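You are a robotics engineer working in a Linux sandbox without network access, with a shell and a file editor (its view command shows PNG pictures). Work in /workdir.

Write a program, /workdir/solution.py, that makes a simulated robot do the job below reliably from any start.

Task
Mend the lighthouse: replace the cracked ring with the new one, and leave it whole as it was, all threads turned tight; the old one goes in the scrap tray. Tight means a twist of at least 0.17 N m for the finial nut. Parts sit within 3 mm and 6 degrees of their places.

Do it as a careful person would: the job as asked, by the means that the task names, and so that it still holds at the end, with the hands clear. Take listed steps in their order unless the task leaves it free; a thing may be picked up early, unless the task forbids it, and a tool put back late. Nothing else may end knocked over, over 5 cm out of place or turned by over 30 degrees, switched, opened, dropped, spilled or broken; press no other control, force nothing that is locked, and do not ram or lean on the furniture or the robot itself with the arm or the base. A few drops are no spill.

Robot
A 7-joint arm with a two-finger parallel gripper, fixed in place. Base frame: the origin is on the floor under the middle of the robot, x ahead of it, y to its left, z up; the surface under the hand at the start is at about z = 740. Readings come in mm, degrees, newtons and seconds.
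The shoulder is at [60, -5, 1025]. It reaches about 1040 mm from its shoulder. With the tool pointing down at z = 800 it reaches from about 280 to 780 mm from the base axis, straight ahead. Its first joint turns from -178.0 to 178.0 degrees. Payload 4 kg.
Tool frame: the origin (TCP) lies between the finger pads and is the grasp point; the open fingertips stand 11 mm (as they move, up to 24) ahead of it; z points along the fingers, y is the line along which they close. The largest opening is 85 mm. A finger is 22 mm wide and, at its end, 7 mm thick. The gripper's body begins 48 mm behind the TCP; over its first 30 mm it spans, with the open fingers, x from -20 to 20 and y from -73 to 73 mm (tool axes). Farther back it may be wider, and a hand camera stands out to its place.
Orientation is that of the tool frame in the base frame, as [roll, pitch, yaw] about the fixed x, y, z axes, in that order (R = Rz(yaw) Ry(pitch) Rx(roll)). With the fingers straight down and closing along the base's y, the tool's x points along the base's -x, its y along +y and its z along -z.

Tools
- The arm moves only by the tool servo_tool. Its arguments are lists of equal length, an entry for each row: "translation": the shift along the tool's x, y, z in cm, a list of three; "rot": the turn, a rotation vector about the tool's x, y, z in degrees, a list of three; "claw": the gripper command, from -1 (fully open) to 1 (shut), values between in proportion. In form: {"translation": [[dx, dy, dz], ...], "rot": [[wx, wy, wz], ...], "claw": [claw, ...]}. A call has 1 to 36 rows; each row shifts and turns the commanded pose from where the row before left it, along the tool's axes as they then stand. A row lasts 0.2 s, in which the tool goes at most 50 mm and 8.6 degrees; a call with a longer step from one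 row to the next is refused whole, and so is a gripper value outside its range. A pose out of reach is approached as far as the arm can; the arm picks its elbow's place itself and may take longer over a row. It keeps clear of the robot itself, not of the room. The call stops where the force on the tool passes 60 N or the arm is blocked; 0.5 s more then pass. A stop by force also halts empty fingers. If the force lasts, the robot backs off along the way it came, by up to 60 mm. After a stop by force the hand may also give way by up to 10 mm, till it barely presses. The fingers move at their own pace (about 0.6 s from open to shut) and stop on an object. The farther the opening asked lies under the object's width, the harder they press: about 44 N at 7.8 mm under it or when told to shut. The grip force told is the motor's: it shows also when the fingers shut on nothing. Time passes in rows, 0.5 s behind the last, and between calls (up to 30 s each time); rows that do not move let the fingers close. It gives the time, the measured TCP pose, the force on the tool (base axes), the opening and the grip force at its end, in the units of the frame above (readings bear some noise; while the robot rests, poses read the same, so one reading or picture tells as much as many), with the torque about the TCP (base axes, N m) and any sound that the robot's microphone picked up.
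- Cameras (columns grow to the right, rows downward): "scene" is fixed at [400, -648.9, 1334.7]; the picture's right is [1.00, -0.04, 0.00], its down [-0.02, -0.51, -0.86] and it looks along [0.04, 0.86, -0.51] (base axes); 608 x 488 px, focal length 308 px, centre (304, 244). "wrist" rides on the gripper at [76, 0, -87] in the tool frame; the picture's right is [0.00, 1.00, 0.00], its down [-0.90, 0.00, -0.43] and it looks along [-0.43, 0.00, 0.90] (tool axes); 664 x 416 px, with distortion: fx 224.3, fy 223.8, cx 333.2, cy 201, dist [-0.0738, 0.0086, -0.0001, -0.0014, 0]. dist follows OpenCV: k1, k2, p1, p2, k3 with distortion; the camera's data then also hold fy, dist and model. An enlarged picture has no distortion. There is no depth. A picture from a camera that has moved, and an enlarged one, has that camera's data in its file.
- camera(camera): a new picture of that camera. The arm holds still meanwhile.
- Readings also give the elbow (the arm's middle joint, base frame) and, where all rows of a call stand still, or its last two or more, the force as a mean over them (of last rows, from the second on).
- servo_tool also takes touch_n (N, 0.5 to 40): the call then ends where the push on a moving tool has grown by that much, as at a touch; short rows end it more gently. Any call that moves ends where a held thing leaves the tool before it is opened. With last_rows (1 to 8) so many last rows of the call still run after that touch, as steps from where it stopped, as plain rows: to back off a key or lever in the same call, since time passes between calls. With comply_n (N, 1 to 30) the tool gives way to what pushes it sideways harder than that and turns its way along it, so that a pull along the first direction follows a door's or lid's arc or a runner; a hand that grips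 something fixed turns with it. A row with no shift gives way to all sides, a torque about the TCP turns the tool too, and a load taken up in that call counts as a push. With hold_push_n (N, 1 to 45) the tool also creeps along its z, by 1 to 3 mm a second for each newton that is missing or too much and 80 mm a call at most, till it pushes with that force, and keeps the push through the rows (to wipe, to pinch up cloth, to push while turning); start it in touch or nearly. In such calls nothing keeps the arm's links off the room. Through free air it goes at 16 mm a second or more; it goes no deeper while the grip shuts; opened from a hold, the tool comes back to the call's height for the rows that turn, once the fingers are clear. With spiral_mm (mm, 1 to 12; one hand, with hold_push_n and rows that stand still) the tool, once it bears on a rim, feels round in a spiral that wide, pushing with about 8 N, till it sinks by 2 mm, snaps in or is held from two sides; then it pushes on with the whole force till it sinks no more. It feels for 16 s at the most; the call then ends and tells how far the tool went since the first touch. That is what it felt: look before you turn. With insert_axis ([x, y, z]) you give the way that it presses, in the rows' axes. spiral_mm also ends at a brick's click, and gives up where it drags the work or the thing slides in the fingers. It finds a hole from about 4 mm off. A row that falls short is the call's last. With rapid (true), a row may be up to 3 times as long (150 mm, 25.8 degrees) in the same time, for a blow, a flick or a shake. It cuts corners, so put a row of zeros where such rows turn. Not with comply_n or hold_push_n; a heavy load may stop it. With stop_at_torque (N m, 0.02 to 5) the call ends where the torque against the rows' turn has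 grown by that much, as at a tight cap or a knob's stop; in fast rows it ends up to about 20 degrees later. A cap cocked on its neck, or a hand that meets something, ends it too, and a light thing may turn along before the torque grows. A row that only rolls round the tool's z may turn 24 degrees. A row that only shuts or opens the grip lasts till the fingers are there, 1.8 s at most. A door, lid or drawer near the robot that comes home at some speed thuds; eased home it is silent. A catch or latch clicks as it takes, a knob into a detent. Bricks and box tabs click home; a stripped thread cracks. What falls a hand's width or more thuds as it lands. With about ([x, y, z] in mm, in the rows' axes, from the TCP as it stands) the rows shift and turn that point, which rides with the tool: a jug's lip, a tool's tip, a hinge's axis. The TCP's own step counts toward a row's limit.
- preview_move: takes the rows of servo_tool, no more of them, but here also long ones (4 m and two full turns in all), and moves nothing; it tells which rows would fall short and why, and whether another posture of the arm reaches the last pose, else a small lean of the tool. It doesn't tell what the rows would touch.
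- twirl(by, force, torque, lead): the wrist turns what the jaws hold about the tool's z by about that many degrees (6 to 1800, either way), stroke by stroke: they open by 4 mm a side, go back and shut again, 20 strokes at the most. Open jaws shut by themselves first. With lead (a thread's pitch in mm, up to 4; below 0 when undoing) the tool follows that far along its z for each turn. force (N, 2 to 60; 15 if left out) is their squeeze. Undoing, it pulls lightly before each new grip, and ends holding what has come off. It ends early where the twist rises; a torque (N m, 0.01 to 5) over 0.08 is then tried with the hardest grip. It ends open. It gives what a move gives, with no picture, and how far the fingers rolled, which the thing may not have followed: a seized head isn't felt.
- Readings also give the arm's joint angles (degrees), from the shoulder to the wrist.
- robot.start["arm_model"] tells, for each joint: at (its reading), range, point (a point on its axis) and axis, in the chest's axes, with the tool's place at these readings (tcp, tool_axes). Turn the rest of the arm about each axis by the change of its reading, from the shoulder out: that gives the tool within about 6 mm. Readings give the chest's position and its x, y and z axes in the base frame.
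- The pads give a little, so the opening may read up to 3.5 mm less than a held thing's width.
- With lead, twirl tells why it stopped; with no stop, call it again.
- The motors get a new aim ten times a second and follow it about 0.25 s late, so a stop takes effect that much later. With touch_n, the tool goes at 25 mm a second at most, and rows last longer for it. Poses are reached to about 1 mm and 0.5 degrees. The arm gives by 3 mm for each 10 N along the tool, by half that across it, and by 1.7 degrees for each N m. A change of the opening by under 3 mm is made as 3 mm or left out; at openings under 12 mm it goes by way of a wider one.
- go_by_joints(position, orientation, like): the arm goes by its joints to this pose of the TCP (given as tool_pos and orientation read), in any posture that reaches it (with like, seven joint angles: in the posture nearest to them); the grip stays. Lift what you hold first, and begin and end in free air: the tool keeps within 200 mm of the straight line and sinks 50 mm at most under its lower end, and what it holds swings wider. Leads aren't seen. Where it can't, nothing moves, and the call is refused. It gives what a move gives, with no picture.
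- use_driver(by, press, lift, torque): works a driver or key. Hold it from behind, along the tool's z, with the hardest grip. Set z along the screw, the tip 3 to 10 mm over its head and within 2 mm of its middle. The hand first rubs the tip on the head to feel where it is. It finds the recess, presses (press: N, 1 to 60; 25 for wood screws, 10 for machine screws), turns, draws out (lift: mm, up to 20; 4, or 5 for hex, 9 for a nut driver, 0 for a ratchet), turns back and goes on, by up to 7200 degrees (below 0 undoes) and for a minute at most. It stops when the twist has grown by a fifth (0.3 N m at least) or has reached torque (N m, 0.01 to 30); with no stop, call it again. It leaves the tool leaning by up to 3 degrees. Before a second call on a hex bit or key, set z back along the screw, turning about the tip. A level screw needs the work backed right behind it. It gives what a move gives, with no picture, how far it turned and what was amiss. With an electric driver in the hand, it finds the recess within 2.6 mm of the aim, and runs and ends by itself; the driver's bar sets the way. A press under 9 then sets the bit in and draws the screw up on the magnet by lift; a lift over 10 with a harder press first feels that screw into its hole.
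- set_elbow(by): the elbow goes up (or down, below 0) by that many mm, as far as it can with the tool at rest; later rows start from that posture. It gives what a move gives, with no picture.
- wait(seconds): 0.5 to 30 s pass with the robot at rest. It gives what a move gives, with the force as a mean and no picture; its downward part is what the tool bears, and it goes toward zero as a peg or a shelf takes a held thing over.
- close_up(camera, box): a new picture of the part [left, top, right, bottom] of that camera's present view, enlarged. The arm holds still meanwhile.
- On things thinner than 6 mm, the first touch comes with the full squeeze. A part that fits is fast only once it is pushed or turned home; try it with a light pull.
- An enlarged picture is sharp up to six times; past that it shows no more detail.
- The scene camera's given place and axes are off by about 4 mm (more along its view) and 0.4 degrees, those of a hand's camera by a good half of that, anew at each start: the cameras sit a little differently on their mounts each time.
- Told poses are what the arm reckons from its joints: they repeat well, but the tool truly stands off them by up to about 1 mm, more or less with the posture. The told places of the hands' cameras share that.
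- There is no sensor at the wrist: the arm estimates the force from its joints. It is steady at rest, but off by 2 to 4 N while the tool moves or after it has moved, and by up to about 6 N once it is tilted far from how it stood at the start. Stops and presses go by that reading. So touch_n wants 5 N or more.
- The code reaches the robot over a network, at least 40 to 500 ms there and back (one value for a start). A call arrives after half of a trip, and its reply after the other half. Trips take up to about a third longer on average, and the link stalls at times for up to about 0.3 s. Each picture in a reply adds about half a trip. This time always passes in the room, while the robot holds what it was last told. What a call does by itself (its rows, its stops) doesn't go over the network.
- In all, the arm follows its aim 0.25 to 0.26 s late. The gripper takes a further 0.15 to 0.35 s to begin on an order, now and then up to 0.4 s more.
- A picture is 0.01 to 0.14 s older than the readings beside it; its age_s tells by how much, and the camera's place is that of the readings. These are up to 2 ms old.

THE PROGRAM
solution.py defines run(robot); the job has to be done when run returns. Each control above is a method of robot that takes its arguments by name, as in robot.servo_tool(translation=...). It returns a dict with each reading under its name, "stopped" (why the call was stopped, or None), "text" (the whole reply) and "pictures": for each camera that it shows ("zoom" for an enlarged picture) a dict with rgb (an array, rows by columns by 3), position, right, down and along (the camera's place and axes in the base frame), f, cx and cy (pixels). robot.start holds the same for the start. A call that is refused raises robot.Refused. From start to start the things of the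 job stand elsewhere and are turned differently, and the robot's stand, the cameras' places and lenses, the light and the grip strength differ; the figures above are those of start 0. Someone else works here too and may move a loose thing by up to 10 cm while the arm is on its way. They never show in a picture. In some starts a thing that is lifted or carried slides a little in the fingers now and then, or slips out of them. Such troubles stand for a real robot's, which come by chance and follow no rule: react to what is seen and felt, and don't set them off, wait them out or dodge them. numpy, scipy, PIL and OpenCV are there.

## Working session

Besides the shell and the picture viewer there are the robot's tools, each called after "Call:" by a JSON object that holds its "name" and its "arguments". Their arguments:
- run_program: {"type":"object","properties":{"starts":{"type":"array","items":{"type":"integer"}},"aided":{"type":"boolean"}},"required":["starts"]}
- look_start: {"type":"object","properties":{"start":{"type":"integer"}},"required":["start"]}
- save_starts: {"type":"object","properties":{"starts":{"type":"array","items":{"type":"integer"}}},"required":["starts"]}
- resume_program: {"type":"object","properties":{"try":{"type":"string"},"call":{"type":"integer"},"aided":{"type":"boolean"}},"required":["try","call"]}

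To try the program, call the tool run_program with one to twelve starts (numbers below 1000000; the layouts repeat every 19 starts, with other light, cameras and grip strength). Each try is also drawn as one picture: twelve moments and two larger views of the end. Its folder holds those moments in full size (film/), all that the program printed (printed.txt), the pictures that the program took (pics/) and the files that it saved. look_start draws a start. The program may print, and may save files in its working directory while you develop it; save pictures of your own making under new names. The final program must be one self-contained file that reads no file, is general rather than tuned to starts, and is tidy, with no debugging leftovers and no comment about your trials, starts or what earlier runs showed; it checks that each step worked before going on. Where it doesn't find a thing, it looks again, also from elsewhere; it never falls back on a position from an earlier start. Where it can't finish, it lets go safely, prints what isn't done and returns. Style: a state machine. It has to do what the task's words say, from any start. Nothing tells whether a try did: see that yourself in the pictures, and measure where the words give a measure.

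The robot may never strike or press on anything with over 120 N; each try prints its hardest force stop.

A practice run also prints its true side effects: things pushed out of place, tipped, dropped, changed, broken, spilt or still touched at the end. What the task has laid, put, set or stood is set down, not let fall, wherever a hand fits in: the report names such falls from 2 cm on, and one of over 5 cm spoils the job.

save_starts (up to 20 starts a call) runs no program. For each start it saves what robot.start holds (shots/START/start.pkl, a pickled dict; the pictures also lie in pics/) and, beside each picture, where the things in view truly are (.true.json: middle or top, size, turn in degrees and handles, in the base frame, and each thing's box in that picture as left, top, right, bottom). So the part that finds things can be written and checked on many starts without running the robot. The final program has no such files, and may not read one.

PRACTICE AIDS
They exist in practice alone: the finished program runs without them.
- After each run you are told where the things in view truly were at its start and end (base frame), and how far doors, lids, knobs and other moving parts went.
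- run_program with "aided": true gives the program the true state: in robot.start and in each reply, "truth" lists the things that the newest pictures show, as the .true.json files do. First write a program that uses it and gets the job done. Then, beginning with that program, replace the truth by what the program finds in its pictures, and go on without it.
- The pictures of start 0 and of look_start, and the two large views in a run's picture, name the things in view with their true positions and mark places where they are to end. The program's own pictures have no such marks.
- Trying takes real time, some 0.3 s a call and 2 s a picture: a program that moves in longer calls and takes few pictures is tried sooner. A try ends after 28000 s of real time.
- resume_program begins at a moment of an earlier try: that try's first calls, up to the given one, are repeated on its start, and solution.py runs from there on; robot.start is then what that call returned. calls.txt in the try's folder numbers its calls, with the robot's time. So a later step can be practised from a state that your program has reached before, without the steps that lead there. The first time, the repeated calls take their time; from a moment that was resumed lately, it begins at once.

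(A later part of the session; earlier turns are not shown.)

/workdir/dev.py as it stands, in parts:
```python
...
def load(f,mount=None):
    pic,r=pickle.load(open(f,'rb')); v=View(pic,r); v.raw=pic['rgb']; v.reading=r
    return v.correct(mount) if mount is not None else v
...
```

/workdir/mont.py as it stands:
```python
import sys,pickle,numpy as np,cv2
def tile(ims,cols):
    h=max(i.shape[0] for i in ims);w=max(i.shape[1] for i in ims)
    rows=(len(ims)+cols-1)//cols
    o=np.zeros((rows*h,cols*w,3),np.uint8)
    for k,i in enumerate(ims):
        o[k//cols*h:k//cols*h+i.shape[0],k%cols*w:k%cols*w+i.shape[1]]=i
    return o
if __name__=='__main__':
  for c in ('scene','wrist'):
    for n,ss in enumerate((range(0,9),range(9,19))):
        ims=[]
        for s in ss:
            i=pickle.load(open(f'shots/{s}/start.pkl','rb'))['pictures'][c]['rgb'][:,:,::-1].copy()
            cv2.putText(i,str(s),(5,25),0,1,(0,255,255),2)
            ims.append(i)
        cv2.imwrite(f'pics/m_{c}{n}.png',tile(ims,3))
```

View /workdir/pics/a.png

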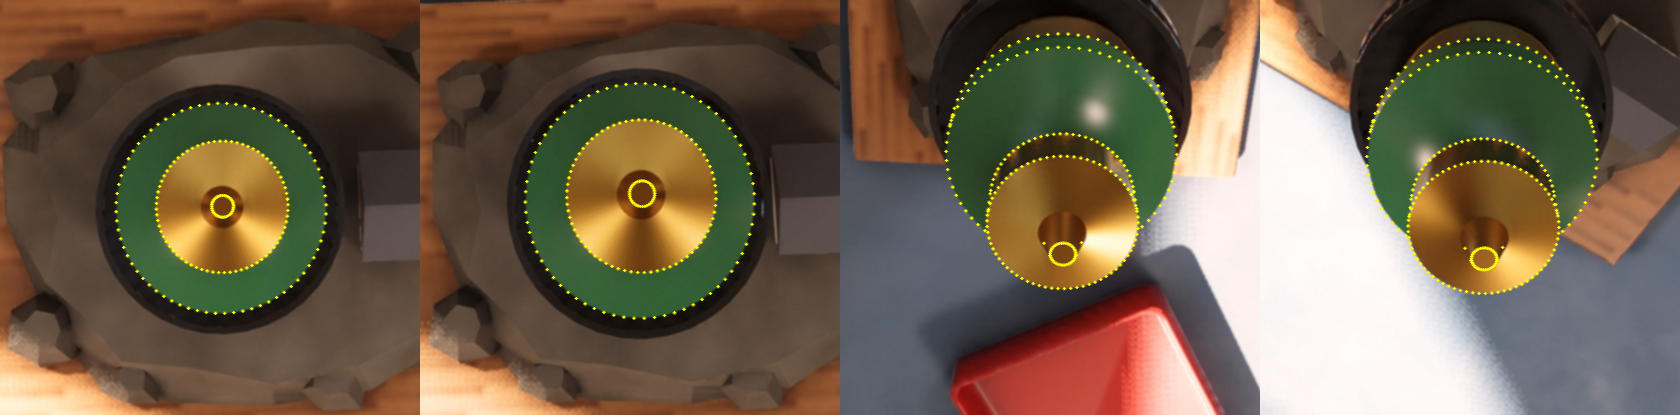

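```bash
cd /workdir && ls && cat src/a_geometry.py src/b_vision.py src/c_kit.py
```

```text
dev.py
dump.py
e1.py
e2.py
e3.py
e4.py
e5.py
e6.py
e7.py
lib.py
mk.sh
mont.py
mounts.pkl
pics
runs
shots
solution.py
src
start0
t.py
v1.py
"""Mend the lighthouse: take the stack off its rod, swap the cracked ring, build it up again.

Lengths are mm and angles degrees, in the robot's base frame unless a name says otherwise.
Every part is a body of revolution, so it is found by fitting its rims to picture edges.
"""
from dataclasses import dataclass

import cv2
import numpy as np
from scipy import ndimage
from scipy.optimize import least_squares
from scipy.spatial.transform import Rotation

# ------------------------------------------------------------------------------ geometry

UP = np.array([0.0, 0.0, 1.0])
CAMERA_IN_TOOL = np.array([76.0, 0.0, -87.0])


def unit(v):
    return v / (np.linalg.norm(v, axis=-1, keepdims=True) + 1e-12)


def turn(rotvec_deg):
    return cv2.Rodrigues(np.radians(np.asarray(rotvec_deg, float)))[0]


def turn_between(a, b):
    """The shortest rotation that takes direction a to direction b."""
    across = np.cross(a, b)
    if np.linalg.norm(across) < 1e-9:
        across = square_to(a)[0]
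    return turn(unit(across) * angle_between(a, b))


def angle_between(a, b):
    return float(np.degrees(np.arccos(np.clip(unit(a) @ unit(b), -1, 1))))


def square_to(axis):
    """Two unit vectors at right angles to the axis and to each other."""
    helper = np.array([1.0, 0, 0]) if abs(axis[0]) < 0.8 else np.array([0, 1.0, 0])
    u = unit(helper - axis * (helper @ axis))
    return u, np.cross(axis, u)


def level(degrees):
    """The level unit vector with this bearing."""
    a = np.radians(degrees)
    return np.stack([np.cos(a), np.sin(a), np.zeros_like(a)], -1)


def bearing(v):
    return float(np.degrees(np.arctan2(v[1], v[0])))


def at_height(p, z):
    return np.array([p[0], p[1], z], float)


def level_distance(a, b):
    return np.linalg.norm((np.asarray(a) - b)[..., :2], axis=-1)


def grid(centre, half, step):
    """A level square of points round the centre, as rows by columns by 3."""
    s = np.arange(-round(half / step), round(half / step) + 1) * step
    x, y = np.meshgrid(s, s, indexing="ij")
    return centre + np.stack([x, y, np.zeros_like(x)], -1)


def hand_axes(heading, tilt=0.0):
    """Tool axes: fingers down, camera toward the heading, fingers leaning that way by tilt."""
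    return turn(UP * heading) @ np.diag([1.0, -1.0, -1.0]) @ turn([0, tilt, 0])


def fingertip(width):
    """How far the fingertips stand ahead of the TCP at this opening."""
    return np.sqrt(57.15 ** 2 - (width / 2 - 5.3) ** 2) - 32.4


def finger_boxes(width):
    """The gripper as boxes (low corner, high corner) in the tool frame."""
    tip, half = fingertip(width), width / 2
    boxes = [([-20, -42, -100], [20, 42, -48])]
    for low, high in (([-11, half, tip - 38], [11, half + 7.5, tip]),
                      ([-9, half, tip - 42], [9, half + 14, tip - 5]),
                      ([-20, half - 1, tip - 54], [20, half + 14, tip - 35]),
                      ([-20, 8, -85], [20, half + 31, tip - 46])):
        boxes.append((low, high))
        boxes.append(([low[0], -high[1], low[2]], [high[0], -low[1], high[2]]))
    return np.array(boxes, float)


@dataclass
class Pose:
    """Where a round part is: the middle of its underside, and the way its top points."""
    foot: np.ndarray
    axis: np.ndarray

    def point(self, height):
        return self.foot + height * self.axis

    def moved(self, rotation, shift):
        return Pose(rotation @ self.foot + shift, rotation @ self.axis)

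    @property
    def lean(self):
        return angle_between(self.axis, UP)


def upright(foot):
    return Pose(np.array(foot, float), UP)


# -------------------------------------------------------------------------------- vision

def tint(rgb, name):
    """How much each colour looks like the named material, from 0 to 1."""
    r, g, b = np.moveaxis(np.log(np.asarray(rgb) + 6.0), -1, 0)

    def above(value, low, high):
        return np.clip((value - low) / (high - low), 0, 1)

    if name == "red":
        return above(r - g, 0.5, 0.8) * above(b - g, -0.55, -0.35)
    if name == "green":
        return above(g - r, 0.15, 0.4) * above(g - b, 0.0, 0.15)
    if name == "blue":
        return above(b - r, 0.02, 0.14) * above(b - g, -0.02, 0.05)
    if name == "brass":
        return above(g - b, 0.3, 0.6) * above(g - r, -0.75, -0.55) * above(r - g, -0.1, 0.0)
    if name == "wood":
        return above(r - g, 0.12, 0.25) * above(g - b, 0.1, 0.22) * above(g - r, -0.9, -0.7)
    if name == "white":
        return above(g, 4.2, 4.7) * above(r - b, -0.3, -0.15) * above(b - r, -0.6, -0.4)
    if name == "dark":
        return above(-g, -4.7, -4.2) * above(r - b, -0.35, -0.2) * above(g - r, -0.4, -0.25)
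    raise ValueError(name)


class View:
    """A picture with its camera; for the wrist camera also with the hand that is in it."""

    def __init__(self, picture, reading=None):
        self.rgb = cv2.GaussianBlur(np.asarray(picture["rgb"], np.float32), (0, 0), 0.8)
        self.tone = np.log(self.rgb + 20.0)
        self.focal = np.array([picture["f"], picture.get("fy", picture["f"])])
        self.centre = np.array([picture["cx"], picture["cy"]]) - 0.5
        self.dist = picture.get("dist")
        self.told_eye = np.array(picture["position"], float)
        self.told_axes = np.column_stack([picture[k] for k in ("right", "down", "along")])
        self.eye, self.axes = self.told_eye, self.told_axes
        self.hand = None
        if reading is not None:
            axes = Rotation.from_euler("xyz", reading["orientation"], degrees=True).as_matrix()
            self.hand = np.array(reading["tool_pos"], float), axes, finger_boxes(reading["width"])

    def correct(self, mount):
        """Allow for the camera's true seat: a shift and a turn in its own axes."""
        self.eye = self.told_eye + self.told_axes @ mount[:3]
        self.axes = self.told_axes @ turn(mount[3:])
        return self

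    def project(self, points):
        c = (points - self.eye) @ self.axes
        depth = np.maximum(c[..., 2], 1e-3)
        x, y = c[..., 0] / depth, c[..., 1] / depth
        if self.dist is not None:
            k1, k2, p1, p2 = self.dist[:4]
            r2 = np.minimum(x * x + y * y, 9.0)
            g = 1 + k1 * r2 + k2 * r2 * r2
            x, y = (x * g + 2 * p1 * x * y + p2 * (r2 + 2 * x * x),
                    y * g + p1 * (r2 + 2 * y * y) + 2 * p2 * x * y)
        return np.stack([x, y], -1) * self.focal + self.centre

    def pixels_per_mm(self, point):
        return self.focal[0] / max((point - self.eye) @ self.axes[:, 2], 20.0)

    def sees(self, points, margin=1.0):
        """Which points lie in the picture and are not behind the gripper."""
        uv = self.project(points)
        size = np.array(self.rgb.shape[1::-1])
        seen = np.all((uv > 2) & (uv < size - 3), -1)
        if self.hand is not None:
            tcp, axes, boxes = self.hand
            eye = (self.eye - tcp) @ axes
            slope = 1 / ((points - self.eye) @ axes + 1e-9)
            for low, high in boxes:
                a, b = (low - margin - eye) * slope, (high + margin - eye) * slope
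                enter, leave = np.minimum(a, b).max(-1), np.maximum(a, b).min(-1)
                seen &= ~((enter < leave) & (enter < 1) & (leave > 0))
        return seen

    @staticmethod
    def _sample(image, uv):
        flat = uv.reshape(-1, 2).astype(np.float32)
        padded = np.resize(flat, (-(-len(flat) // 1024), 1024, 2))
        found = cv2.remap(image, padded, None, cv2.INTER_LINEAR, borderMode=cv2.BORDER_REPLICATE)
        return found.reshape(-1, 3)[:len(flat)].reshape(*uv.shape[:-1], 3)

    def colour(self, points):
        return self._sample(self.rgb, self.project(points))

    def contrast(self, uv, normal, gap=1.0):
        """The change of colour across each pixel place, along its normal."""
        step = self._sample(self.tone, uv + gap * normal) - self._sample(self.tone, uv - gap * normal)
        return np.linalg.norm(step, axis=-1)

    def normals(self, points, tangents):
        along = unit(self.project(points + 0.2 * tangents) - self.project(points))
        return np.stack([along[..., 1], -along[..., 0]], -1)


@dataclass
class Shape:
    """A body of revolution, in (radius, height) pairs."""
    profile: list       # the outside, from the bottom up
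    rims: list          # the circles that show as edges
    patches: list       # (radius, height, material) circles of known colour
    bore: float = 0.0   # radius of the hole through it
    solid: list = None  # what blocks the view, where that is less than the profile

    @property
    def height(self):
        return self.profile[-1][1]

    @property
    def radius(self):
        return max(r for r, _ in self.profile)

    def hides(self, pose, points, eye):
        """Which of these points on the body are behind the body itself."""
        radii, heights = np.array(self.solid or self.profile, float).T
        steps = np.geomspace(0.8, 70, 16)[:, None, None]
        ray = points - pose.foot + steps * unit(eye - points)
        h = ray @ pose.axis
        r = np.linalg.norm(ray - h[..., None] * pose.axis, axis=-1)
        inside = (h > heights[0] + 0.03) & (h < heights[-1] - 0.03) & (r > self.bore + 0.03)
        return np.any(inside & (r < np.interp(h, heights, radii) - 0.03), 0)

    def edges(self, pose, view, count=72):
        """The rims and side lines that the view should show, as points and their tangents."""
        u, v = square_to(pose.axis)
        points, tangents = [], []
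        for r, h in self.rims:
            a = np.linspace(0, 2 * np.pi, count if r > 8 else count // 2, endpoint=False)[:, None]
            points.append(pose.point(h) + r * (np.cos(a) * u + np.sin(a) * v))
            tangents.append(np.cos(a) * v - np.sin(a) * u)
        to_eye = view.eye - pose.foot
        eye_h = to_eye @ pose.axis
        out = to_eye - eye_h * pose.axis
        outline = self.solid or self.profile
        for (r0, h0), (r1, h1) in zip(outline, outline[1:]):
            if h1 - h0 < 5:
                continue
            cos = (r0 + (r1 - r0) * (eye_h - h0) / (h1 - h0)) / (np.linalg.norm(out) + 1e-9)
            if abs(cos) > 0.85:
                continue
            t = np.linspace(0.15, 0.85, max(2, int((h1 - h0) * count / 170)))[:, None]
            for sin in np.sqrt(1 - cos * cos) * np.array([1, -1]):
                side = cos * unit(out) + sin * np.cross(pose.axis, unit(out))
                low, high = pose.point(h0) + r0 * side, pose.point(h1) + r1 * side
                points.append(low + t * (high - low))
                tangents.append(np.tile(unit(high - low), (len(t), 1)))
        points, tangents = np.vstack(points), np.vstack(tangents)
        shown = ~self.hides(pose, points, view.eye)
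        return points[shown], tangents[shown]

    def colour_points(self, pose, view, count=12):
        """For each patch, its material and the points of it that face the view."""
        u, v = square_to(pose.axis)
        a = np.linspace(0, 2 * np.pi, count, endpoint=False)[:, None]
        for r, h, material in self.patches:
            points = pose.point(h) + r * (np.cos(a) * u + np.sin(a) * v)
            yield material, points[~self.hides(pose, points, view.eye)]

    def colour_match(self, pose, view):
        found = [tint(view.colour(points), material)[view.sees(points)]
                 for material, points in self.colour_points(pose, view) if len(points)]
        found = np.concatenate(found) if found else []
        return float(np.mean(found)) if len(found) > 2 else 0.0


def score_shifts(shape, pose, view, shifts, step):
    """How well the shape matches the view at each shift from the pose, from 0 to 1."""
    gap = max(1.0, 0.6 * step * view.pixels_per_mm(pose.foot))
    points, tangents = shape.edges(pose, view, 32)
    normals = view.normals(points, tangents)
    moved = points + shifts[:, None]
    seen = view.sees(moved)
    across = view.contrast(view.project(moved), normals, gap)
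    along = view.contrast(view.project(moved), normals[:, ::-1] * [1, -1], gap)
    strength = np.maximum(across - along, 0)
    edge = (seen * strength / (strength + 0.08)).sum(1) / np.maximum(seen.sum(1), 0.6 * len(points))
    colours = [tint(view.colour(points + shifts[:, None]), material)
               for material, points in shape.colour_points(pose, view, 8) if len(points)]
    return edge * (0.25 + 0.75 * np.hstack(colours).mean(1))


def best_shift(shape, pose, view, half, step):
    """The pose, slid level by up to half, that matches the view best."""
    shifts = grid(np.zeros(3), half, step).reshape(-1, 3)
    return Pose(pose.foot + shifts[score_shifts(shape, pose, view, shifts, step).argmax()], pose.axis)


@dataclass
class Matches:
    """Edge points of a model, and where a view shows an edge next to each."""
    points: np.ndarray
    normals: np.ndarray
    found: np.ndarray
    weights: np.ndarray
    scale: float

    def misses(self, view, points):
        return np.sum((view.project(points) - self.found) * self.normals, -1) / self.scale


def match_edges(shape, pose, view, reach):
    """Look up to reach to both sides of each model edge point for the picture's edge."""
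    points, tangents = shape.edges(pose, view)
    seen = view.sees(points, 0.6)
    points, tangents = points[seen], tangents[seen]
    scale = view.pixels_per_mm(pose.point(shape.height / 2))
    if len(points) == 0:
        return Matches(points, np.zeros((0, 2)), np.zeros((0, 2)), np.zeros(0), scale)
    uv, normals = view.project(points), view.normals(points, tangents)
    span = max(2.5, reach * scale)
    offsets = np.arange(-np.ceil(2 * span) - 1, np.ceil(2 * span) + 2) / 2
    places = uv[:, None] + offsets[:, None] * normals[:, None]
    sideways = (normals[:, ::-1] * [1, -1])[:, None]
    strength = np.mean([view.contrast(places + s * sideways, normals[:, None]) for s in (-1, 0, 1)], 0)
    before, here, after = strength[:, :-2], strength[:, 1:-1], strength[:, 2:]
    merit = np.sqrt(here) * (here >= before) * (here >= after) * np.exp(-(offsets[1:-1] / span) ** 2)
    rows, best = np.arange(len(points)), merit.argmax(1)
    before, here, after = before[rows, best], here[rows, best], after[rows, best]
    offset = offsets[1:-1][best] + 0.25 * np.clip((after - before) / (2 * here - before - after + 1e-6), -1, 1)
    weights = np.clip((here - 0.03) / 0.09, 0, 1) * (merit[rows, best] > 0)
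    return Matches(points, normals, uv + offset[:, None] * normals, weights, scale)


def fit_edges(shape, views, state, place, spread, reaches):
    """Adjust state so that the shape's edges lie on those of the views.

    place(state) gives the shape's pose; spread is how far each number may be off.
    Returns the state and the share of the model's edge that the views bear out.
    """
    first, spread = state.copy(), np.asarray(spread, float)
    for reach in reaches:
        pose = place(state)
        matches = [match_edges(shape, pose, view, reach) for view in views]
        weights = np.concatenate([m.weights for m in matches])
        noise = np.concatenate([np.full(len(m.points), max(reach / 4, 0.5 / m.scale)) for m in matches])
        if weights.sum() < 8:
            return state, 0.0

        def misses(trial):
            new = place(trial)
            rotation = turn_between(pose.axis, new.axis)
            return np.concatenate([m.misses(view, (m.points - pose.foot) @ rotation.T + new.foot)
                                   for m, view in zip(matches, views)])

        base = misses(state)
        slopes = np.column_stack([(misses(state + d) - base) / 0.01 for d in 0.01 * np.eye(len(state))])
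        change = np.zeros(len(state))
        for _ in range(8):
            miss = base + slopes @ change
            w = weights / (1 + (miss / noise) ** 2) ** 2 / (4 * noise ** 2)
            normal = slopes.T @ (w[:, None] * slopes) + np.diag(spread ** -2)
            change = np.linalg.solve(normal, (first - state) / spread ** 2 - slopes.T @ (w * base))
        state = state + change
        close = np.abs(misses(state)) < 2 * noise
    return state, float(np.mean(close * (weights > 0.2)))


def fit_pose(shape, pose, views, shift=(5, 5, 5), lean=5.0, reach=2.5):
    """Refine a pose that may be off by about shift and lean; gives the pose and its support."""
    middle = pose.point(shape.height / 2)
    u, v = square_to(pose.axis)

    def place(state):
        axis = turn(state[3] * u + state[4] * v) @ pose.axis
        return Pose(middle + state[:3] - axis * shape.height / 2, axis)

    reaches = np.geomspace(reach, 0.5, 5).tolist() + [0.5]
    state, support = fit_edges(shape, views, np.zeros(5), place, [*shift, lean, lean], reaches)
    return place(state), support


# ------------------------------------------------------------------------------- the kit

BORE = 3.4
NUT = Shape([(7, 0), (7, 3.5), (12.5, 5.5), (12.5, 14.5), (3.5, 17.5), (2, 24)],
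            [(12.5, 5.5), (12.5, 14.5), (2, 24)], [(9, 15.7, "brass"), (12.5, 10, "brass")])
ROOF = Shape([(22, 0), (22, 8), (6, 20)], [(22, 0), (22, 8), (BORE, 20)],
             [(18, 11, "green"), (12, 15.5, "green"), (22, 4, "green"), (14, 0, "green")], BORE)
CROWN = Shape([(22, 0), (22, 8), (7, 19.5), (7, 23.5), (12.5, 25.5), (12.5, 34.5), (3.5, 37.5), (2, 44)],
              [(22, 0), (22, 8), (12.5, 25.5), (12.5, 34.5), (2, 44)],
              [(19, 10.3, "green"), (22, 4, "green"), (9, 35.7, "brass")])
```

```bash
cd /workdir && cat lib.py dev.py v1.py mk.sh t.py; ls runs
```

```text
import numpy as np, cv2, json, pickle
from scipy.spatial.transform import Rotation as Rot
def Rof(o): return Rot.from_euler('xyz',o,degrees=True).as_matrix()
def down(yaw,tilt=0):
    # yaw 0: tool x = -X ; tilt>0 leans tool z toward its -x (away from the camera)
    return Rot.from_euler('z',yaw,degrees=True).as_matrix()@np.diag([-1.,1,-1])@Rot.from_euler('y',-tilt,degrees=True).as_matrix()
class Arm:
    def __init__(s,robot):
        s.r=robot; s.last=robot.start; s.claw=1-2*min(85,robot.start['width'])/85; s.n=0
    @property
    def p(s): return np.array(s.last['tool_pos'],float)
    @property
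    def R(s): return Rof(s.last['orientation'])
    def call(s,name,**k):
        r=getattr(s.r,name)(**k)
        if 'tool_pos' in r: s.last=r
        return r
    def move(s,p=None,R=None,step=40,rs=8,claw=None,still=0,**k):
        p0,R0=s.p,s.R
        p=p0 if p is None else np.array(p,float); R=R0 if R is None else R
        if claw is not None: s.claw=claw
        rv=Rot.from_matrix(R0.T@R).as_rotvec()
        n=max(1,int(np.ceil(max(np.linalg.norm(p-p0)/step,np.degrees(np.linalg.norm(rv))/rs))))
        T=[];W=[]
        for i in range(n):
            Ri=R0@Rot.from_rotvec(rv*i/n).as_matrix()
            T.append((Ri.T@(p-p0)/n/10).tolist()); W.append(np.degrees(rv/n).tolist())
        T+=[[0,0,0]]*still; W+=[[0,0,0]]*still
        for i in range(0,len(T),36):
            r=s.call('servo_tool',translation=T[i:i+36],rot=W[i:i+36],claw=[s.claw]*len(T[i:i+36]),**k)
            if r['stopped']: break
        return r
    def grip(s,w):
        s.claw=float(np.clip(1-2*w/85,-1,1))
        return s.call('servo_tool',translation=[[0,0,0]],rot=[[0,0,0]],claw=[s.claw])
    def show(s,tag=''):
        r=s.last
        print(tag,'|t',r['time_s'],r['tool_pos'],r['orientation'],'F',r['ft_force'],'T',r['ft_torque'],'w',r['width'],r['grip_force'],r['stopped'])
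    def save(s,name,r,cam):
        pic=r['pictures'][cam]
        cv2.imwrite(name+'.png',pic['rgb'][:,:,::-1])
        pickle.dump((pic,{k:v for k,v in s.last.items() if k!='pictures'}),open(name+'.pkl','wb'))
def truth(r):
    return {t['name']:t for t in r.get('truth',[])}
class Kin:
    def __init__(s,start):
        m=start['arm_model']; A=np.array(start['chest axes']).T; o=np.array(start['chest position'])
        s.at=np.array(m['at']); s.rng=np.array(m['range'])
        s.pt=np.array(m['point'])@A.T+o; s.ax=np.array(m['axis'])@A.T; s.ax/=np.linalg.norm(s.ax,axis=1)[:,None]
        s.tcp=A@np.array(m['tcp'])+o; s.R0=A@np.array(m['tool_axes']).T
    def fk(s,q):
        R=np.eye(3);t=np.zeros(3);P=[];X=[]
        for i in range(7):
            P.append(R@s.pt[i]+t);X.append(R@s.ax[i])
            Ri=cv2.Rodrigues(s.ax[i]*np.radians(q[i]-s.at[i]))[0]
            t=t+R@(s.pt[i]-Ri@s.pt[i]);R=R@Ri
        return R@s.tcp+t,R@s.R0,np.array(P),np.array(X)
    def ik(s,p,R,q0=None):
        if q0 is None:
            az=np.degrees(np.arctan2(p[1]-300*R[1,2],p[0]-300*R[0,2]-60)); yaw=np.degrees(np.arctan2(-R[0,1],R[1,1]))
            q0=[az,25,0,90,0,65,(yaw-az)%360-180]
        q=np.array(q0,float)
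        for it in range(60):
            pp,RR,P,X=s.fk(q)
            e=np.r_[(p-pp)/300,cv2.Rodrigues(R@RR.T)[0].ravel()]
            J=np.r_[np.cross(X,pp-P).T/300,X.T]
            J=np.r_[J,[[0,0,1,0,0,0,0]]]; e=np.r_[e,-np.radians(q[2])]
            d=np.linalg.solve(J.T@J+1e-3*np.eye(7),J.T@e)
            d*=min(1,0.3/np.abs(d).max())
            q+=np.degrees(d)
            if np.abs(e).max()<1e-4: break
        q=(q+180)%360-180
        return q,(np.minimum(q-s.rng[:,0],s.rng[:,1]-q).min() if np.abs(e).max()<1e-2 else -99)
def goto(a,k,p,R):
    q,m=k.ik(np.array(p,float),R)
    return a.call('go_by_joints',position=list(map(float,p)),orientation=Rot.from_matrix(R).as_euler('xyz',degrees=True).tolist(),like=q.tolist())
def proj(pic,P):
    d=np.asarray(P,float)-pic['position']
    z=d@pic['along']; x=d@pic['right']/z; y=d@pic['down']/z
    if 'dist' in pic:
        k1,k2,p1,p2,k3=pic['dist']; r2=x*x+y*y; g=1+k1*r2+k2*r2*r2
        x,y=x*g+2*p1*x*y+p2*(r2+2*x*x),y*g+p1*(r2+2*y*y)+2*p2*x*y
    return np.stack([pic['f']*x+pic['cx'],pic.get('fy',pic['f'])*y+pic['cy']],-1)
def zoom(a,cam,P,size,name=None):
    pic=dict(a.r.start['pictures'][cam])
    if cam=='wrist':
        s=a.r.start; M=a.R@Rof(s['orientation']).T
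        pic['position']=a.p+M@(pic['position']-s['tool_pos'])
        for k in('right','down','along'): pic[k]=M@pic[k]
    u,v=proj(pic,P); h=size/2*pic['f']/((np.array(P)-pic['position'])@pic['along'])
    H,W=pic['rgb'].shape[:2]
    r=a.call('close_up',camera=cam,box=[int(max(0,u-h)),int(max(0,v-h)),int(min(W,u+h+1)),int(min(H,v+h+1))])
    if name: a.save(name,r,'zoom')
    return r
def tr(r,*names):
    t=truth(r)
    for n in names:
        if n in t: print('   ',n,t[n].get('centre'),'yaw',t[n]['yaw'],'tilt',t[n].get('tilt'))
def brief(r):
    print('  ',' / '.join(l for l in r['text'].split('\n') if not l.startswith(('chest','elbow','joint'))))
def hand(h,t=0): return down(h+180,-t)
def tip(w): return 11+np.sqrt(57.15**2-(w/2-5.3)**2)-43.4
def settle(a,p,R,tol=0.45):
    for i in range(6):
        e=np.array(p)-a.p
        if np.linalg.norm(e)<tol: break
        a.move(a.p+0.6*e,R if i==0 else a.R)
def devstart(robot,n):
    s=pickle.load(open('/workdir/shots/%d/start.pkl'%n,'rb'))
    class P: pass
    class W:
        start=s
        def __getattr__(self,k): return getattr(robot,k)
    w=W(); a=Arm(w); a.last=robot.start
    return a,Kin(s)
import glob,pickle,json,sys,os,time
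for _f in sorted(glob.glob('/workdir/src/[a-y]_*.py')): exec(compile(open(_f).read(),_f,'exec'))
from mont import tile
np.set_printoptions(suppress=True,precision=2,linewidth=160)
def load(f,mount=None):
    pic,r=pickle.load(open(f,'rb')); v=View(pic,r); v.raw=pic['rgb']; v.reading=r
    return v.correct(mount) if mount is not None else v
def draw(view,shape=None,pose=None,im=None,col=(0,255,255),text=None):
    im=np.clip(view.rgb,0,255).astype('u1')[:,:,::-1].copy() if im is None else im
    if shape is not None:
        p,t=shape.edges(pose,view); p=p[view.sees(p,0.6)]
        for u in view.project(p): cv2.circle(im,tuple(np.round(u*16).astype(int)),16,col,-1,cv2.LINE_AA,4)
    if text: cv2.putText(im,text,(5,20),0,.6,(0,255,255),2)
    return im
from dev import *
def calibrate(views,guess,CROWN):
    def place(s):
        for v in views: v.correct(s[3:])
        return upright(s[:3])
    poses=[best_shift(CROWN,upright(guess),v.correct(np.zeros(6)),8,1.0) for v in views]
    def res(s):
        place(s); out=[]
        for v,p in zip(views,poses):
            seen=v.project(s[:3]+25*UP); v.correct(np.zeros(6)); out.append(seen-v.project(p.point(25)))
            out[-1]=out[-1]/v.pixels_per_mm(p.foot)/0.5
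        return np.r_[np.concatenate(out),(s-s0)/spread]
    s0=np.r_[guess,np.zeros(6)]; spread=np.array([20,20,10,3,3,3,.3,.3,.3])
    s=least_squares(res,s0).x
    s,sup=fit_edges(CROWN,views,s,place,spread,[2,1.5,1,1,.8,.8])
    place(s); return s,sup
if __name__=='__main__':
  M={}
  for n in [0, 1, 3, 4, 5, 7, 8, 9, 11, 13, 15, 17]:
    d=f'runs/009_start{n}/'; T=pickle.load(open(d+'truth.pkl','rb')); c=np.array([*T['tower foot']['centre'][:2],910.])
    views=[load(d+f'c{i}.pkl') for i in range(6)]
    t=time.time(); s,sup=calibrate(views,c+[2,-2,1],CROWN); M[n]=s
    E=[]
    for v in views:
        p,su=fit_pose(CROWN,upright(s[:3]),[v],(3,3,3),0.01,1.5); E.append((p.foot-c).round(1).tolist())
    print(n,s[:3]-c,s[3:],round(sup,2),round(time.time()-t,1)); print('      ',E)
    if n==4: cv2.imwrite('pics/a.png',tile([draw(v,CROWN,upright(s[:3]))[:,120:540] for v in views[:4]],4))
  pickle.dump(M,open('mounts.pkl','wb'))
#!/bin/bash
cat lib.py $1 > solution.py
import sys,cv2
from mont import tile
out=sys.argv[1];cols=int(sys.argv[2])
cv2.imwrite(out,tile([cv2.imread(f) for f in sys.argv[3:]],cols))
002_start0
003_start0
004_start0
005_start0
006_start0
007_start2
007_start5
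007_start9
008_start0
009_start0
009_start1
009_start11
009_start13
009_start15
009_start17
009_start3
009_start4
009_start5
009_start7
009_start8
009_start9
010_start0
010_start1
010_start13
```

```bash
cd /workdir && cat e7.py e6.py; cat mont.py; ls runs/008_start0 runs/009_start0 runs/010_start0; python -c "
import json;print(json.dumps(json.load(open('shots/0/pics/000_scene.true.json')))[:3000])"
```

```text
import sys
def run(robot):
    sys.stdout=open('log.txt','w',buffering=1)
    a=Arm(robot); k=Kin(robot.start); T=truth(robot.start); up=np.array([0,0,1.])
    c=np.array([*T['tower foot']['centre'][:2],0.]); Z=lambda z:c+[0,0,z]
    az=np.degrees(np.arctan2(c[1],c[0]-60))
    cam=np.array([76,0,-87.])
    R=hand(az-35,25); goto(a,k,Z(1200)-R@cam,R)
    r=a.call('camera',camera='wrist'); a.save('survey',r,'wrist'); pickle.dump(T,open('truth.pkl','wb'))
    zoom(a,'wrist',Z(935),80,'c0')
    R=hand(az-35,39); goto(a,k,Z(1000)-8*R[:,2],R); zoom(a,'wrist',Z(935),70,'c1')
    r=a.call('camera',camera='wrist'); a.save('near',r,'wrist')
    for i,h in enumerate((-120,0,120)):
        goto(a,k,Z(990),hand(az+h)); zoom(a,'wrist',Z(935),70,'c%d'%(i+2))
    goto(a,k,Z(1070),hand(az)); zoom(a,'wrist',Z(935),80,'c5')
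    for n in range(3):
        r=a.call('camera',camera='scene'); t=truth(r).get('ring')
        r=a.call('camera',camera='wrist'); t=truth(r).get('ring',t)
        if t is None or t['tilt']>10 or abs(t['centre'][2]-753)>2: print('lost',t); return
        g=np.array([*t['centre'][:2],759.]); R=hand(np.degrees(np.arctan2(g[1],g[0]-60))+30,39); o=-8*R[:,2]
        a.grip(64); goto(a,k,g+o+260*up,R); r=a.call('camera',camera='wrist'); a.save('high%d'%n,r,'wrist'); tr(r,'ring')
        a.move(g+o+50*up,R); r=a.call('camera',camera='wrist'); a.save('low%d'%n,r,'wrist'); tr(r,'ring')
        g[:2]=truth(r)['ring']['centre'][:2]; a.move(g+o+50*up,R); zoom(a,'wrist',g+7*up,70,'pre%d'%n)
        a.move(g+o,R,step=10,touch_n=8); settle(a,g+o,R); a.grip(0); a.show('grip'); p0=a.p; r0=np.array(truth(zoom(a,'wrist',g+7*up,70))['ring']['centre'])
        v=np.array([-np.sin(np.radians(az)),np.cos(np.radians(az)),0])*-120
        for j,d in enumerate((30*up,230*up,230*up+v,230*up,15*up)):
            a.move(g+o+d,R); a.show('leg%d'%j); r=zoom(a,'wrist',a.p-o+7*up,70,'held%d%d'%(n,j)); t=truth(r).get('ring')
            if t: print('    in hand',(t['centre']-r0-(a.p-p0)).round(1),t['tilt'])
            if a.last['stopped'] or a.last['width']<44.8:
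                brief(a.last); a.call('wait',seconds=2); brief(a.last); tr(a.call('camera',camera='scene'),'ring'); a.grip(64); a.move([*a.p[:2],1000]); break
        else:
            a.move(g+o-5*up,R,step=3,touch_n=5); a.show('put'); a.grip(64); a.move(g+o+260*up,R)
def run(robot):
    a,k=devstart(robot,0)
    a.claw=1-2*20/85
    c=np.array([650,266,0.]); up=np.array([0,0,1.])
    Z=lambda z:c+[0,0,z]
    R=hand(24)
    def put(xy,z,R,w,name):
        a.move([*xy,a.p[2]],R); a.move([*xy,z+15],R)
        r=a.move([*xy,z-6],R,step=3,touch_n=5); a.show('put '+name)
        a.grip(w); a.move(a.p+[0,0,45],R,step=20)
        r=zoom(a,'wrist',[*xy,750],90,'park_'+name); tr(r,name)
        a.move([*xy,1000],R)
    goto(a,k,[450,340,1000],R)
    put((450,340),955-190,R,40,'finial nut')
    a.grip(56); a.move(Z(1000),R); a.move(Z(975),R); zoom(a,'wrist',Z(920),90,'pre_roof')
    a.move(Z(933.3),R,step=10); settle(a,Z(933.3),R); a.grip(40); a.show('roof')
    zoom(a,'wrist',Z(920),90,'on_roof')
    a.move(Z(980),R,step=10); a.show('lifted'); tr(zoom(a,'wrist',Z(960),90,'held_roof'),'lantern roof')
    zoom(a,'scene',Z(930),120,'sc_roof')
    put((450,260),933.3-170,R,56,'lantern roof')
    a.grip(70); a.move(Z(1000),R); a.move(Z(960),R); zoom(a,'wrist',Z(900),100,'pre_gal')
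    a.move(Z(897),R,step=10,touch_n=8); settle(a,Z(897),R); a.grip(54); a.show('gallery')
    zoom(a,'wrist',Z(890),100,'on_gal')
    a.move(Z(980),R,step=10); a.show('lifted'); tr(zoom(a,'wrist',Z(970),100,'held_gal'),'lamp gallery','lantern glass')
    zoom(a,'scene',Z(960),120,'sc_gal')
    put((450,170),897-134,R,70,'lamp gallery')
    R=hand(-10,39); o=-8*R[:,2]
    a.grip(60); goto(a,k,Z(990)+o,R); a.move(Z(960)+o,R); zoom(a,'wrist',Z(874),70,'pre_band')
    a.move(Z(867)+o,R,step=10,touch_n=8); settle(a,Z(867)+o,R); a.grip(40); a.show('band')
    zoom(a,'wrist',Z(874),70,'on_band');zoom(a,'scene',Z(900),200,'sc_band')
    a.move(Z(975)+o,R,step=10); a.show('lifted'); tr(zoom(a,'wrist',Z(982),70,'held_band'),'narrow band')
    put(np.array([470,430])+o[:2],867-108+o[2],R,60,'narrow band')
    a.grip(64); a.move(Z(1000)+o,R); a.move(Z(960)+o,R); zoom(a,'wrist',Z(848),70,'pre_old')
    a.move(Z(841)+o,R,step=10,touch_n=8); a.show('down'); settle(a,Z(841)+o,R); a.grip(44); a.show('old')
    zoom(a,'wrist',Z(848),70,'on_old');zoom(a,'scene',Z(900),200,'sc_old')
    a.move(Z(975)+o,R,step=10); a.show('lifted'); tr(zoom(a,'wrist',Z(982),70,'held_old'),'cracked ring')
    put(np.array([576,441])+o[:2],841-78+o[2],R,60,'cracked ring')
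    P=np.array([510,65,759.])+o
    a.grip(64); a.move([*P[:2],1000],R); a.move(P+40*up,R); zoom(a,'wrist',[510,65,766],70,'pre_new')
    a.move(P,R,step=10,touch_n=8); settle(a,P,R); a.grip(44); a.show('new')
    a.move([*P[:2],985],R); a.move(Z(965)+o,R); settle(a,Z(965)+o,R);tr(zoom(a,'wrist',Z(972),70,'held_new'),'ring')
    a.move(Z(841)+o,R,step=5,touch_n=8); a.show('insert')
    a.grip(64); a.move(Z(970)+o,R); tr(zoom(a,'wrist',Z(848),70,'done_new'),'ring')
import sys,pickle,numpy as np,cv2
def tile(ims,cols):
    h=max(i.shape[0] for i in ims);w=max(i.shape[1] for i in ims)
    rows=(len(ims)+cols-1)//cols
    o=np.zeros((rows*h,cols*w,3),np.uint8)
    for k,i in enumerate(ims):
        o[k//cols*h:k//cols*h+i.shape[0],k%cols*w:k%cols*w+i.shape[1]]=i
    return o
if __name__=='__main__':
  for c in ('scene','wrist'):
    for n,ss in enumerate((range(0,9),range(9,19))):
        ims=[]
        for s in ss:
            i=pickle.load(open(f'shots/{s}/start.pkl','rb'))['pictures'][c]['rgb'][:,:,::-1].copy()
            cv2.putText(i,str(s),(5,25),0,1,(0,255,255),2)
            ims.append(i)
        cv2.imwrite(f'pics/m_{c}{n}.png',tile(ims,3))
runs/008_start0:
calls.txt
done_new.pkl
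done_new.png
film
film.png
held_band.pkl
held_band.png
held_gal.pkl
held_gal.png
held_new.pkl
held_new.png
held_old.pkl
held_old.png
held_roof.pkl
held_roof.png
on_band.pkl
on_band.png
on_gal.pkl
on_gal.png
on_old.pkl
on_old.png
on_roof.pkl
on_roof.png
park_cracked ring.pkl
park_cracked ring.png
park_finial nut.pkl
park_finial nut.png
park_lamp gallery.pkl
park_lamp gallery.png
park_lantern roof.pkl
park_lantern roof.png
park_narrow band.pkl
park_narrow band.png
pics
pre_band.pkl
pre_band.png
pre_gal.pkl
pre_gal.png
pre_new.pkl
pre_new.png
pre_old.pkl
pre_old.png
pre_roof.pkl
pre_roof.png
printed.txt
sc_band.pkl
sc_band.png
sc_gal.pkl
sc_gal.png
sc_old.pkl
sc_old.png
sc_roof.pkl
sc_roof.png
solution.py

runs/009_start0:
c0.pkl
c0.png
c1.pkl
c1.png
c2.pkl
c2.png
c3.pkl
c3.png
c4.pkl
c4.png
c5.pkl
c5.png
calls.txt
film
film.png
held00.pkl
held00.png
held01.pkl
held01.png
held02.pkl
held02.png
held10.pkl
held10.png
held11.pkl
held11.png
held12.pkl
held12.png
held13.pkl
held13.png
held14.pkl
held14.png
held20.pkl
held20.png
held21.pkl
held21.png
held22.pkl
held22.png
held23.pkl
held23.png
held24.pkl
held24.png
high0.pkl
high0.png
high1.pkl
high1.png
high2.pkl
high2.png
log.txt
low0.pkl
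low0.png
low1.pkl
low1.png
low2.pkl
low2.png
near.pkl
near.png
pics
pre0.pkl
pre0.png
pre1.pkl
pre1.png
pre2.pkl
pre2.png
printed.txt
solution.py
survey.pkl
survey.png
truth.pkl

runs/010_start0:
c0.pkl
c0.png
c1.pkl
c1.png
c2.pkl
c2.png
c3.pkl
c3.png
c4.pkl
c4.png
c5.pkl
c5.png
calls.txt
film
film.png
held00.pkl
held00.png
held01.pkl
held01.png
held02.pkl
held02.png
held03.pkl
held03.png
held04.pkl
held04.png
held10.pkl
held10.png
held11.pkl
held11.png
held12.pkl
held12.png
held13.pkl
held13.png
held14.pkl
held14.png
held20.pkl
held20.png
held21.pkl
held21.png
held22.pkl
held22.png
held23.pkl
held23.png
held24.pkl
held24.png
high0.pkl
high0.png
high1.pkl
high1.png
high2.pkl
high2.png
log.txt
low0.pkl
low0.png
low1.pkl
low1.png
low2.pkl
low2.png
near.pkl
near.png
pics
pre0.pkl
pre0.png
pre1.pkl
pre1.png
pre2.pkl
pre2.png
printed.txt
solution.py
survey.pkl
survey.png
truth.pkl
{"time_s": 0.0, "things": [{"name": "tower foot", "centre": [650.0, 266.0, 783.0], "size": [58.0, 58.0, 26.0], "yaw": -90.0, "tilt": 0, "foot_top_z": [770.0, 796.0], "box": [354, 243, 371, 253]}, {"name": "wide band", "centre": [650.0, 266.0, 809.0], "size": [54.0, 54.0, 26.0], "yaw": -90.0, "tilt": 0, "foot_top_z": [796.0, 822.0], "box": [355, 236, 371, 247]}, {"name": "ring", "centre": [510.0, 65.0, 753.0], "size": [50.0, 50.0, 26.0], "yaw": -142.0, "tilt": 0, "foot_top_z": [740.0, 766.0], "box": [320, 282, 337, 299]}, {"name": "narrow band", "centre": [650.0, 266.0, 861.0], "size": [46.0, 46.0, 26.0], "yaw": -90.0, "tilt": 0, "foot_top_z": [848.0, 874.0], "box": [357, 224, 371, 233]}, {"name": "lamp gallery", "centre": [650.0, 266.0, 889.0], "size": [58.0, 58.0, 31.0], "yaw": -90.0, "tilt": 0, "foot_top_z": [874.0, 905.0], "box": [356, 214, 374, 226]}, {"name": "lantern glass", "centre": [650.0,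 266.0, 897.0], "size": [38.0, 38.0, 26.0], "yaw": -90.0, "tilt": 0, "foot_top_z": [884.0, 910.0], "box": [360, 214, 371, 222]}, {"name": "lantern roof", "centre": [650.0, 266.0, 920.0], "size": [44.0, 44.0, 20.0], "yaw": -90.0, "tilt": 0, "foot_top_z": [910.0, 930.0], "box": [360, 206, 373, 216]}, {"name": "finial nut", "centre": [650.0, 266.0, 942.0], "size": [25.0, 25.0, 24.0], "yaw": -90.0, "tilt": 0, "foot_top_z": [930.0, 954.0], "box": [363, 200, 371, 208]}, {"name": "cracked ring", "centre": [650.0, 266.0, 835.0], "size": [50.0, 50.0, 26.0], "yaw": -90.0, "tilt": 0, "foot_top_z": [822.0, 848.0], "box": [356, 229, 371, 240]}, {"name": "scrap tray", "top": [576.0, 441.0, 744.0], "size": [104.0, 94.0], "yaw": -81.0}]}
```

View /workdir/start0/pics/000_scene.png

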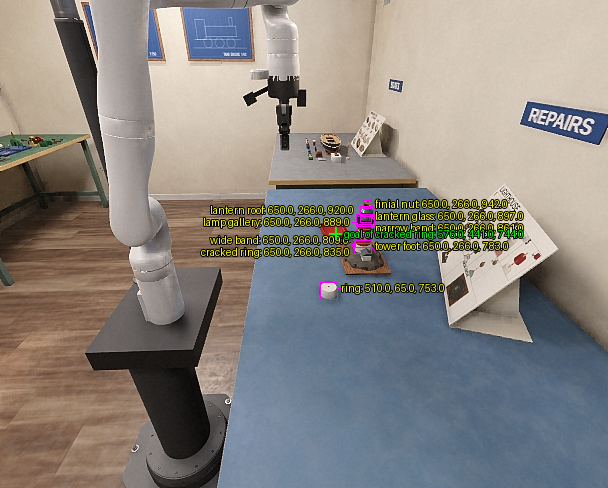

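View /workdir/start0/pics/000_wrist.png

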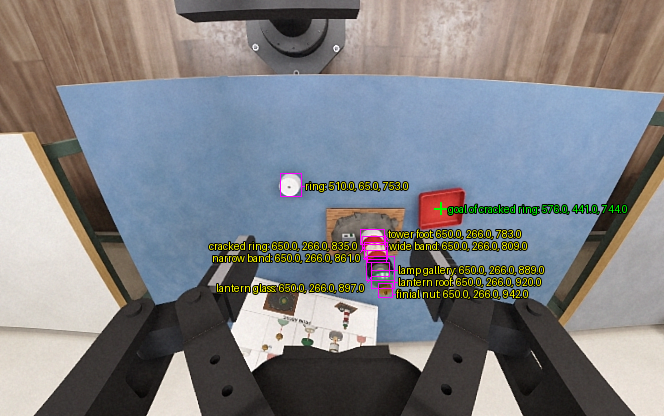

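```bash
cd /workdir && D=runs/008_start0; python - <<'E'
import cv2
from mont import tile
D='runs/008_start0/'
n=['park_finial nut','park_lantern roof','park_lamp gallery','park_narrow band','pre_roof','held_roof','pre_gal','held_gal','pre_band','held_band','pre_old','held_new']
ims=[]
for k in n:
    i=cv2.imread(D+k+'.png'); print(k,i.shape); i=cv2.resize(i,(400,400*i.shape[0]//i.shape[1])); cv2.putText(i,k,(5,20),0,.6,(0,255,255),2); ims.append(i)
cv2.imwrite('pics/a.png',tile(ims,4))
E
```

```text
park_finial nut (415, 664, 3)
park_lantern roof (415, 664, 3)
park_lamp gallery (415, 664, 3)
park_narrow band (415, 664, 3)
pre_roof (415, 664, 3)
held_roof (415, 664, 3)
pre_gal (415, 664, 3)
held_gal (415, 664, 3)
pre_band (415, 664, 3)
held_band (415, 664, 3)
pre_old (415, 664, 3)
held_new (415, 664, 3)
```

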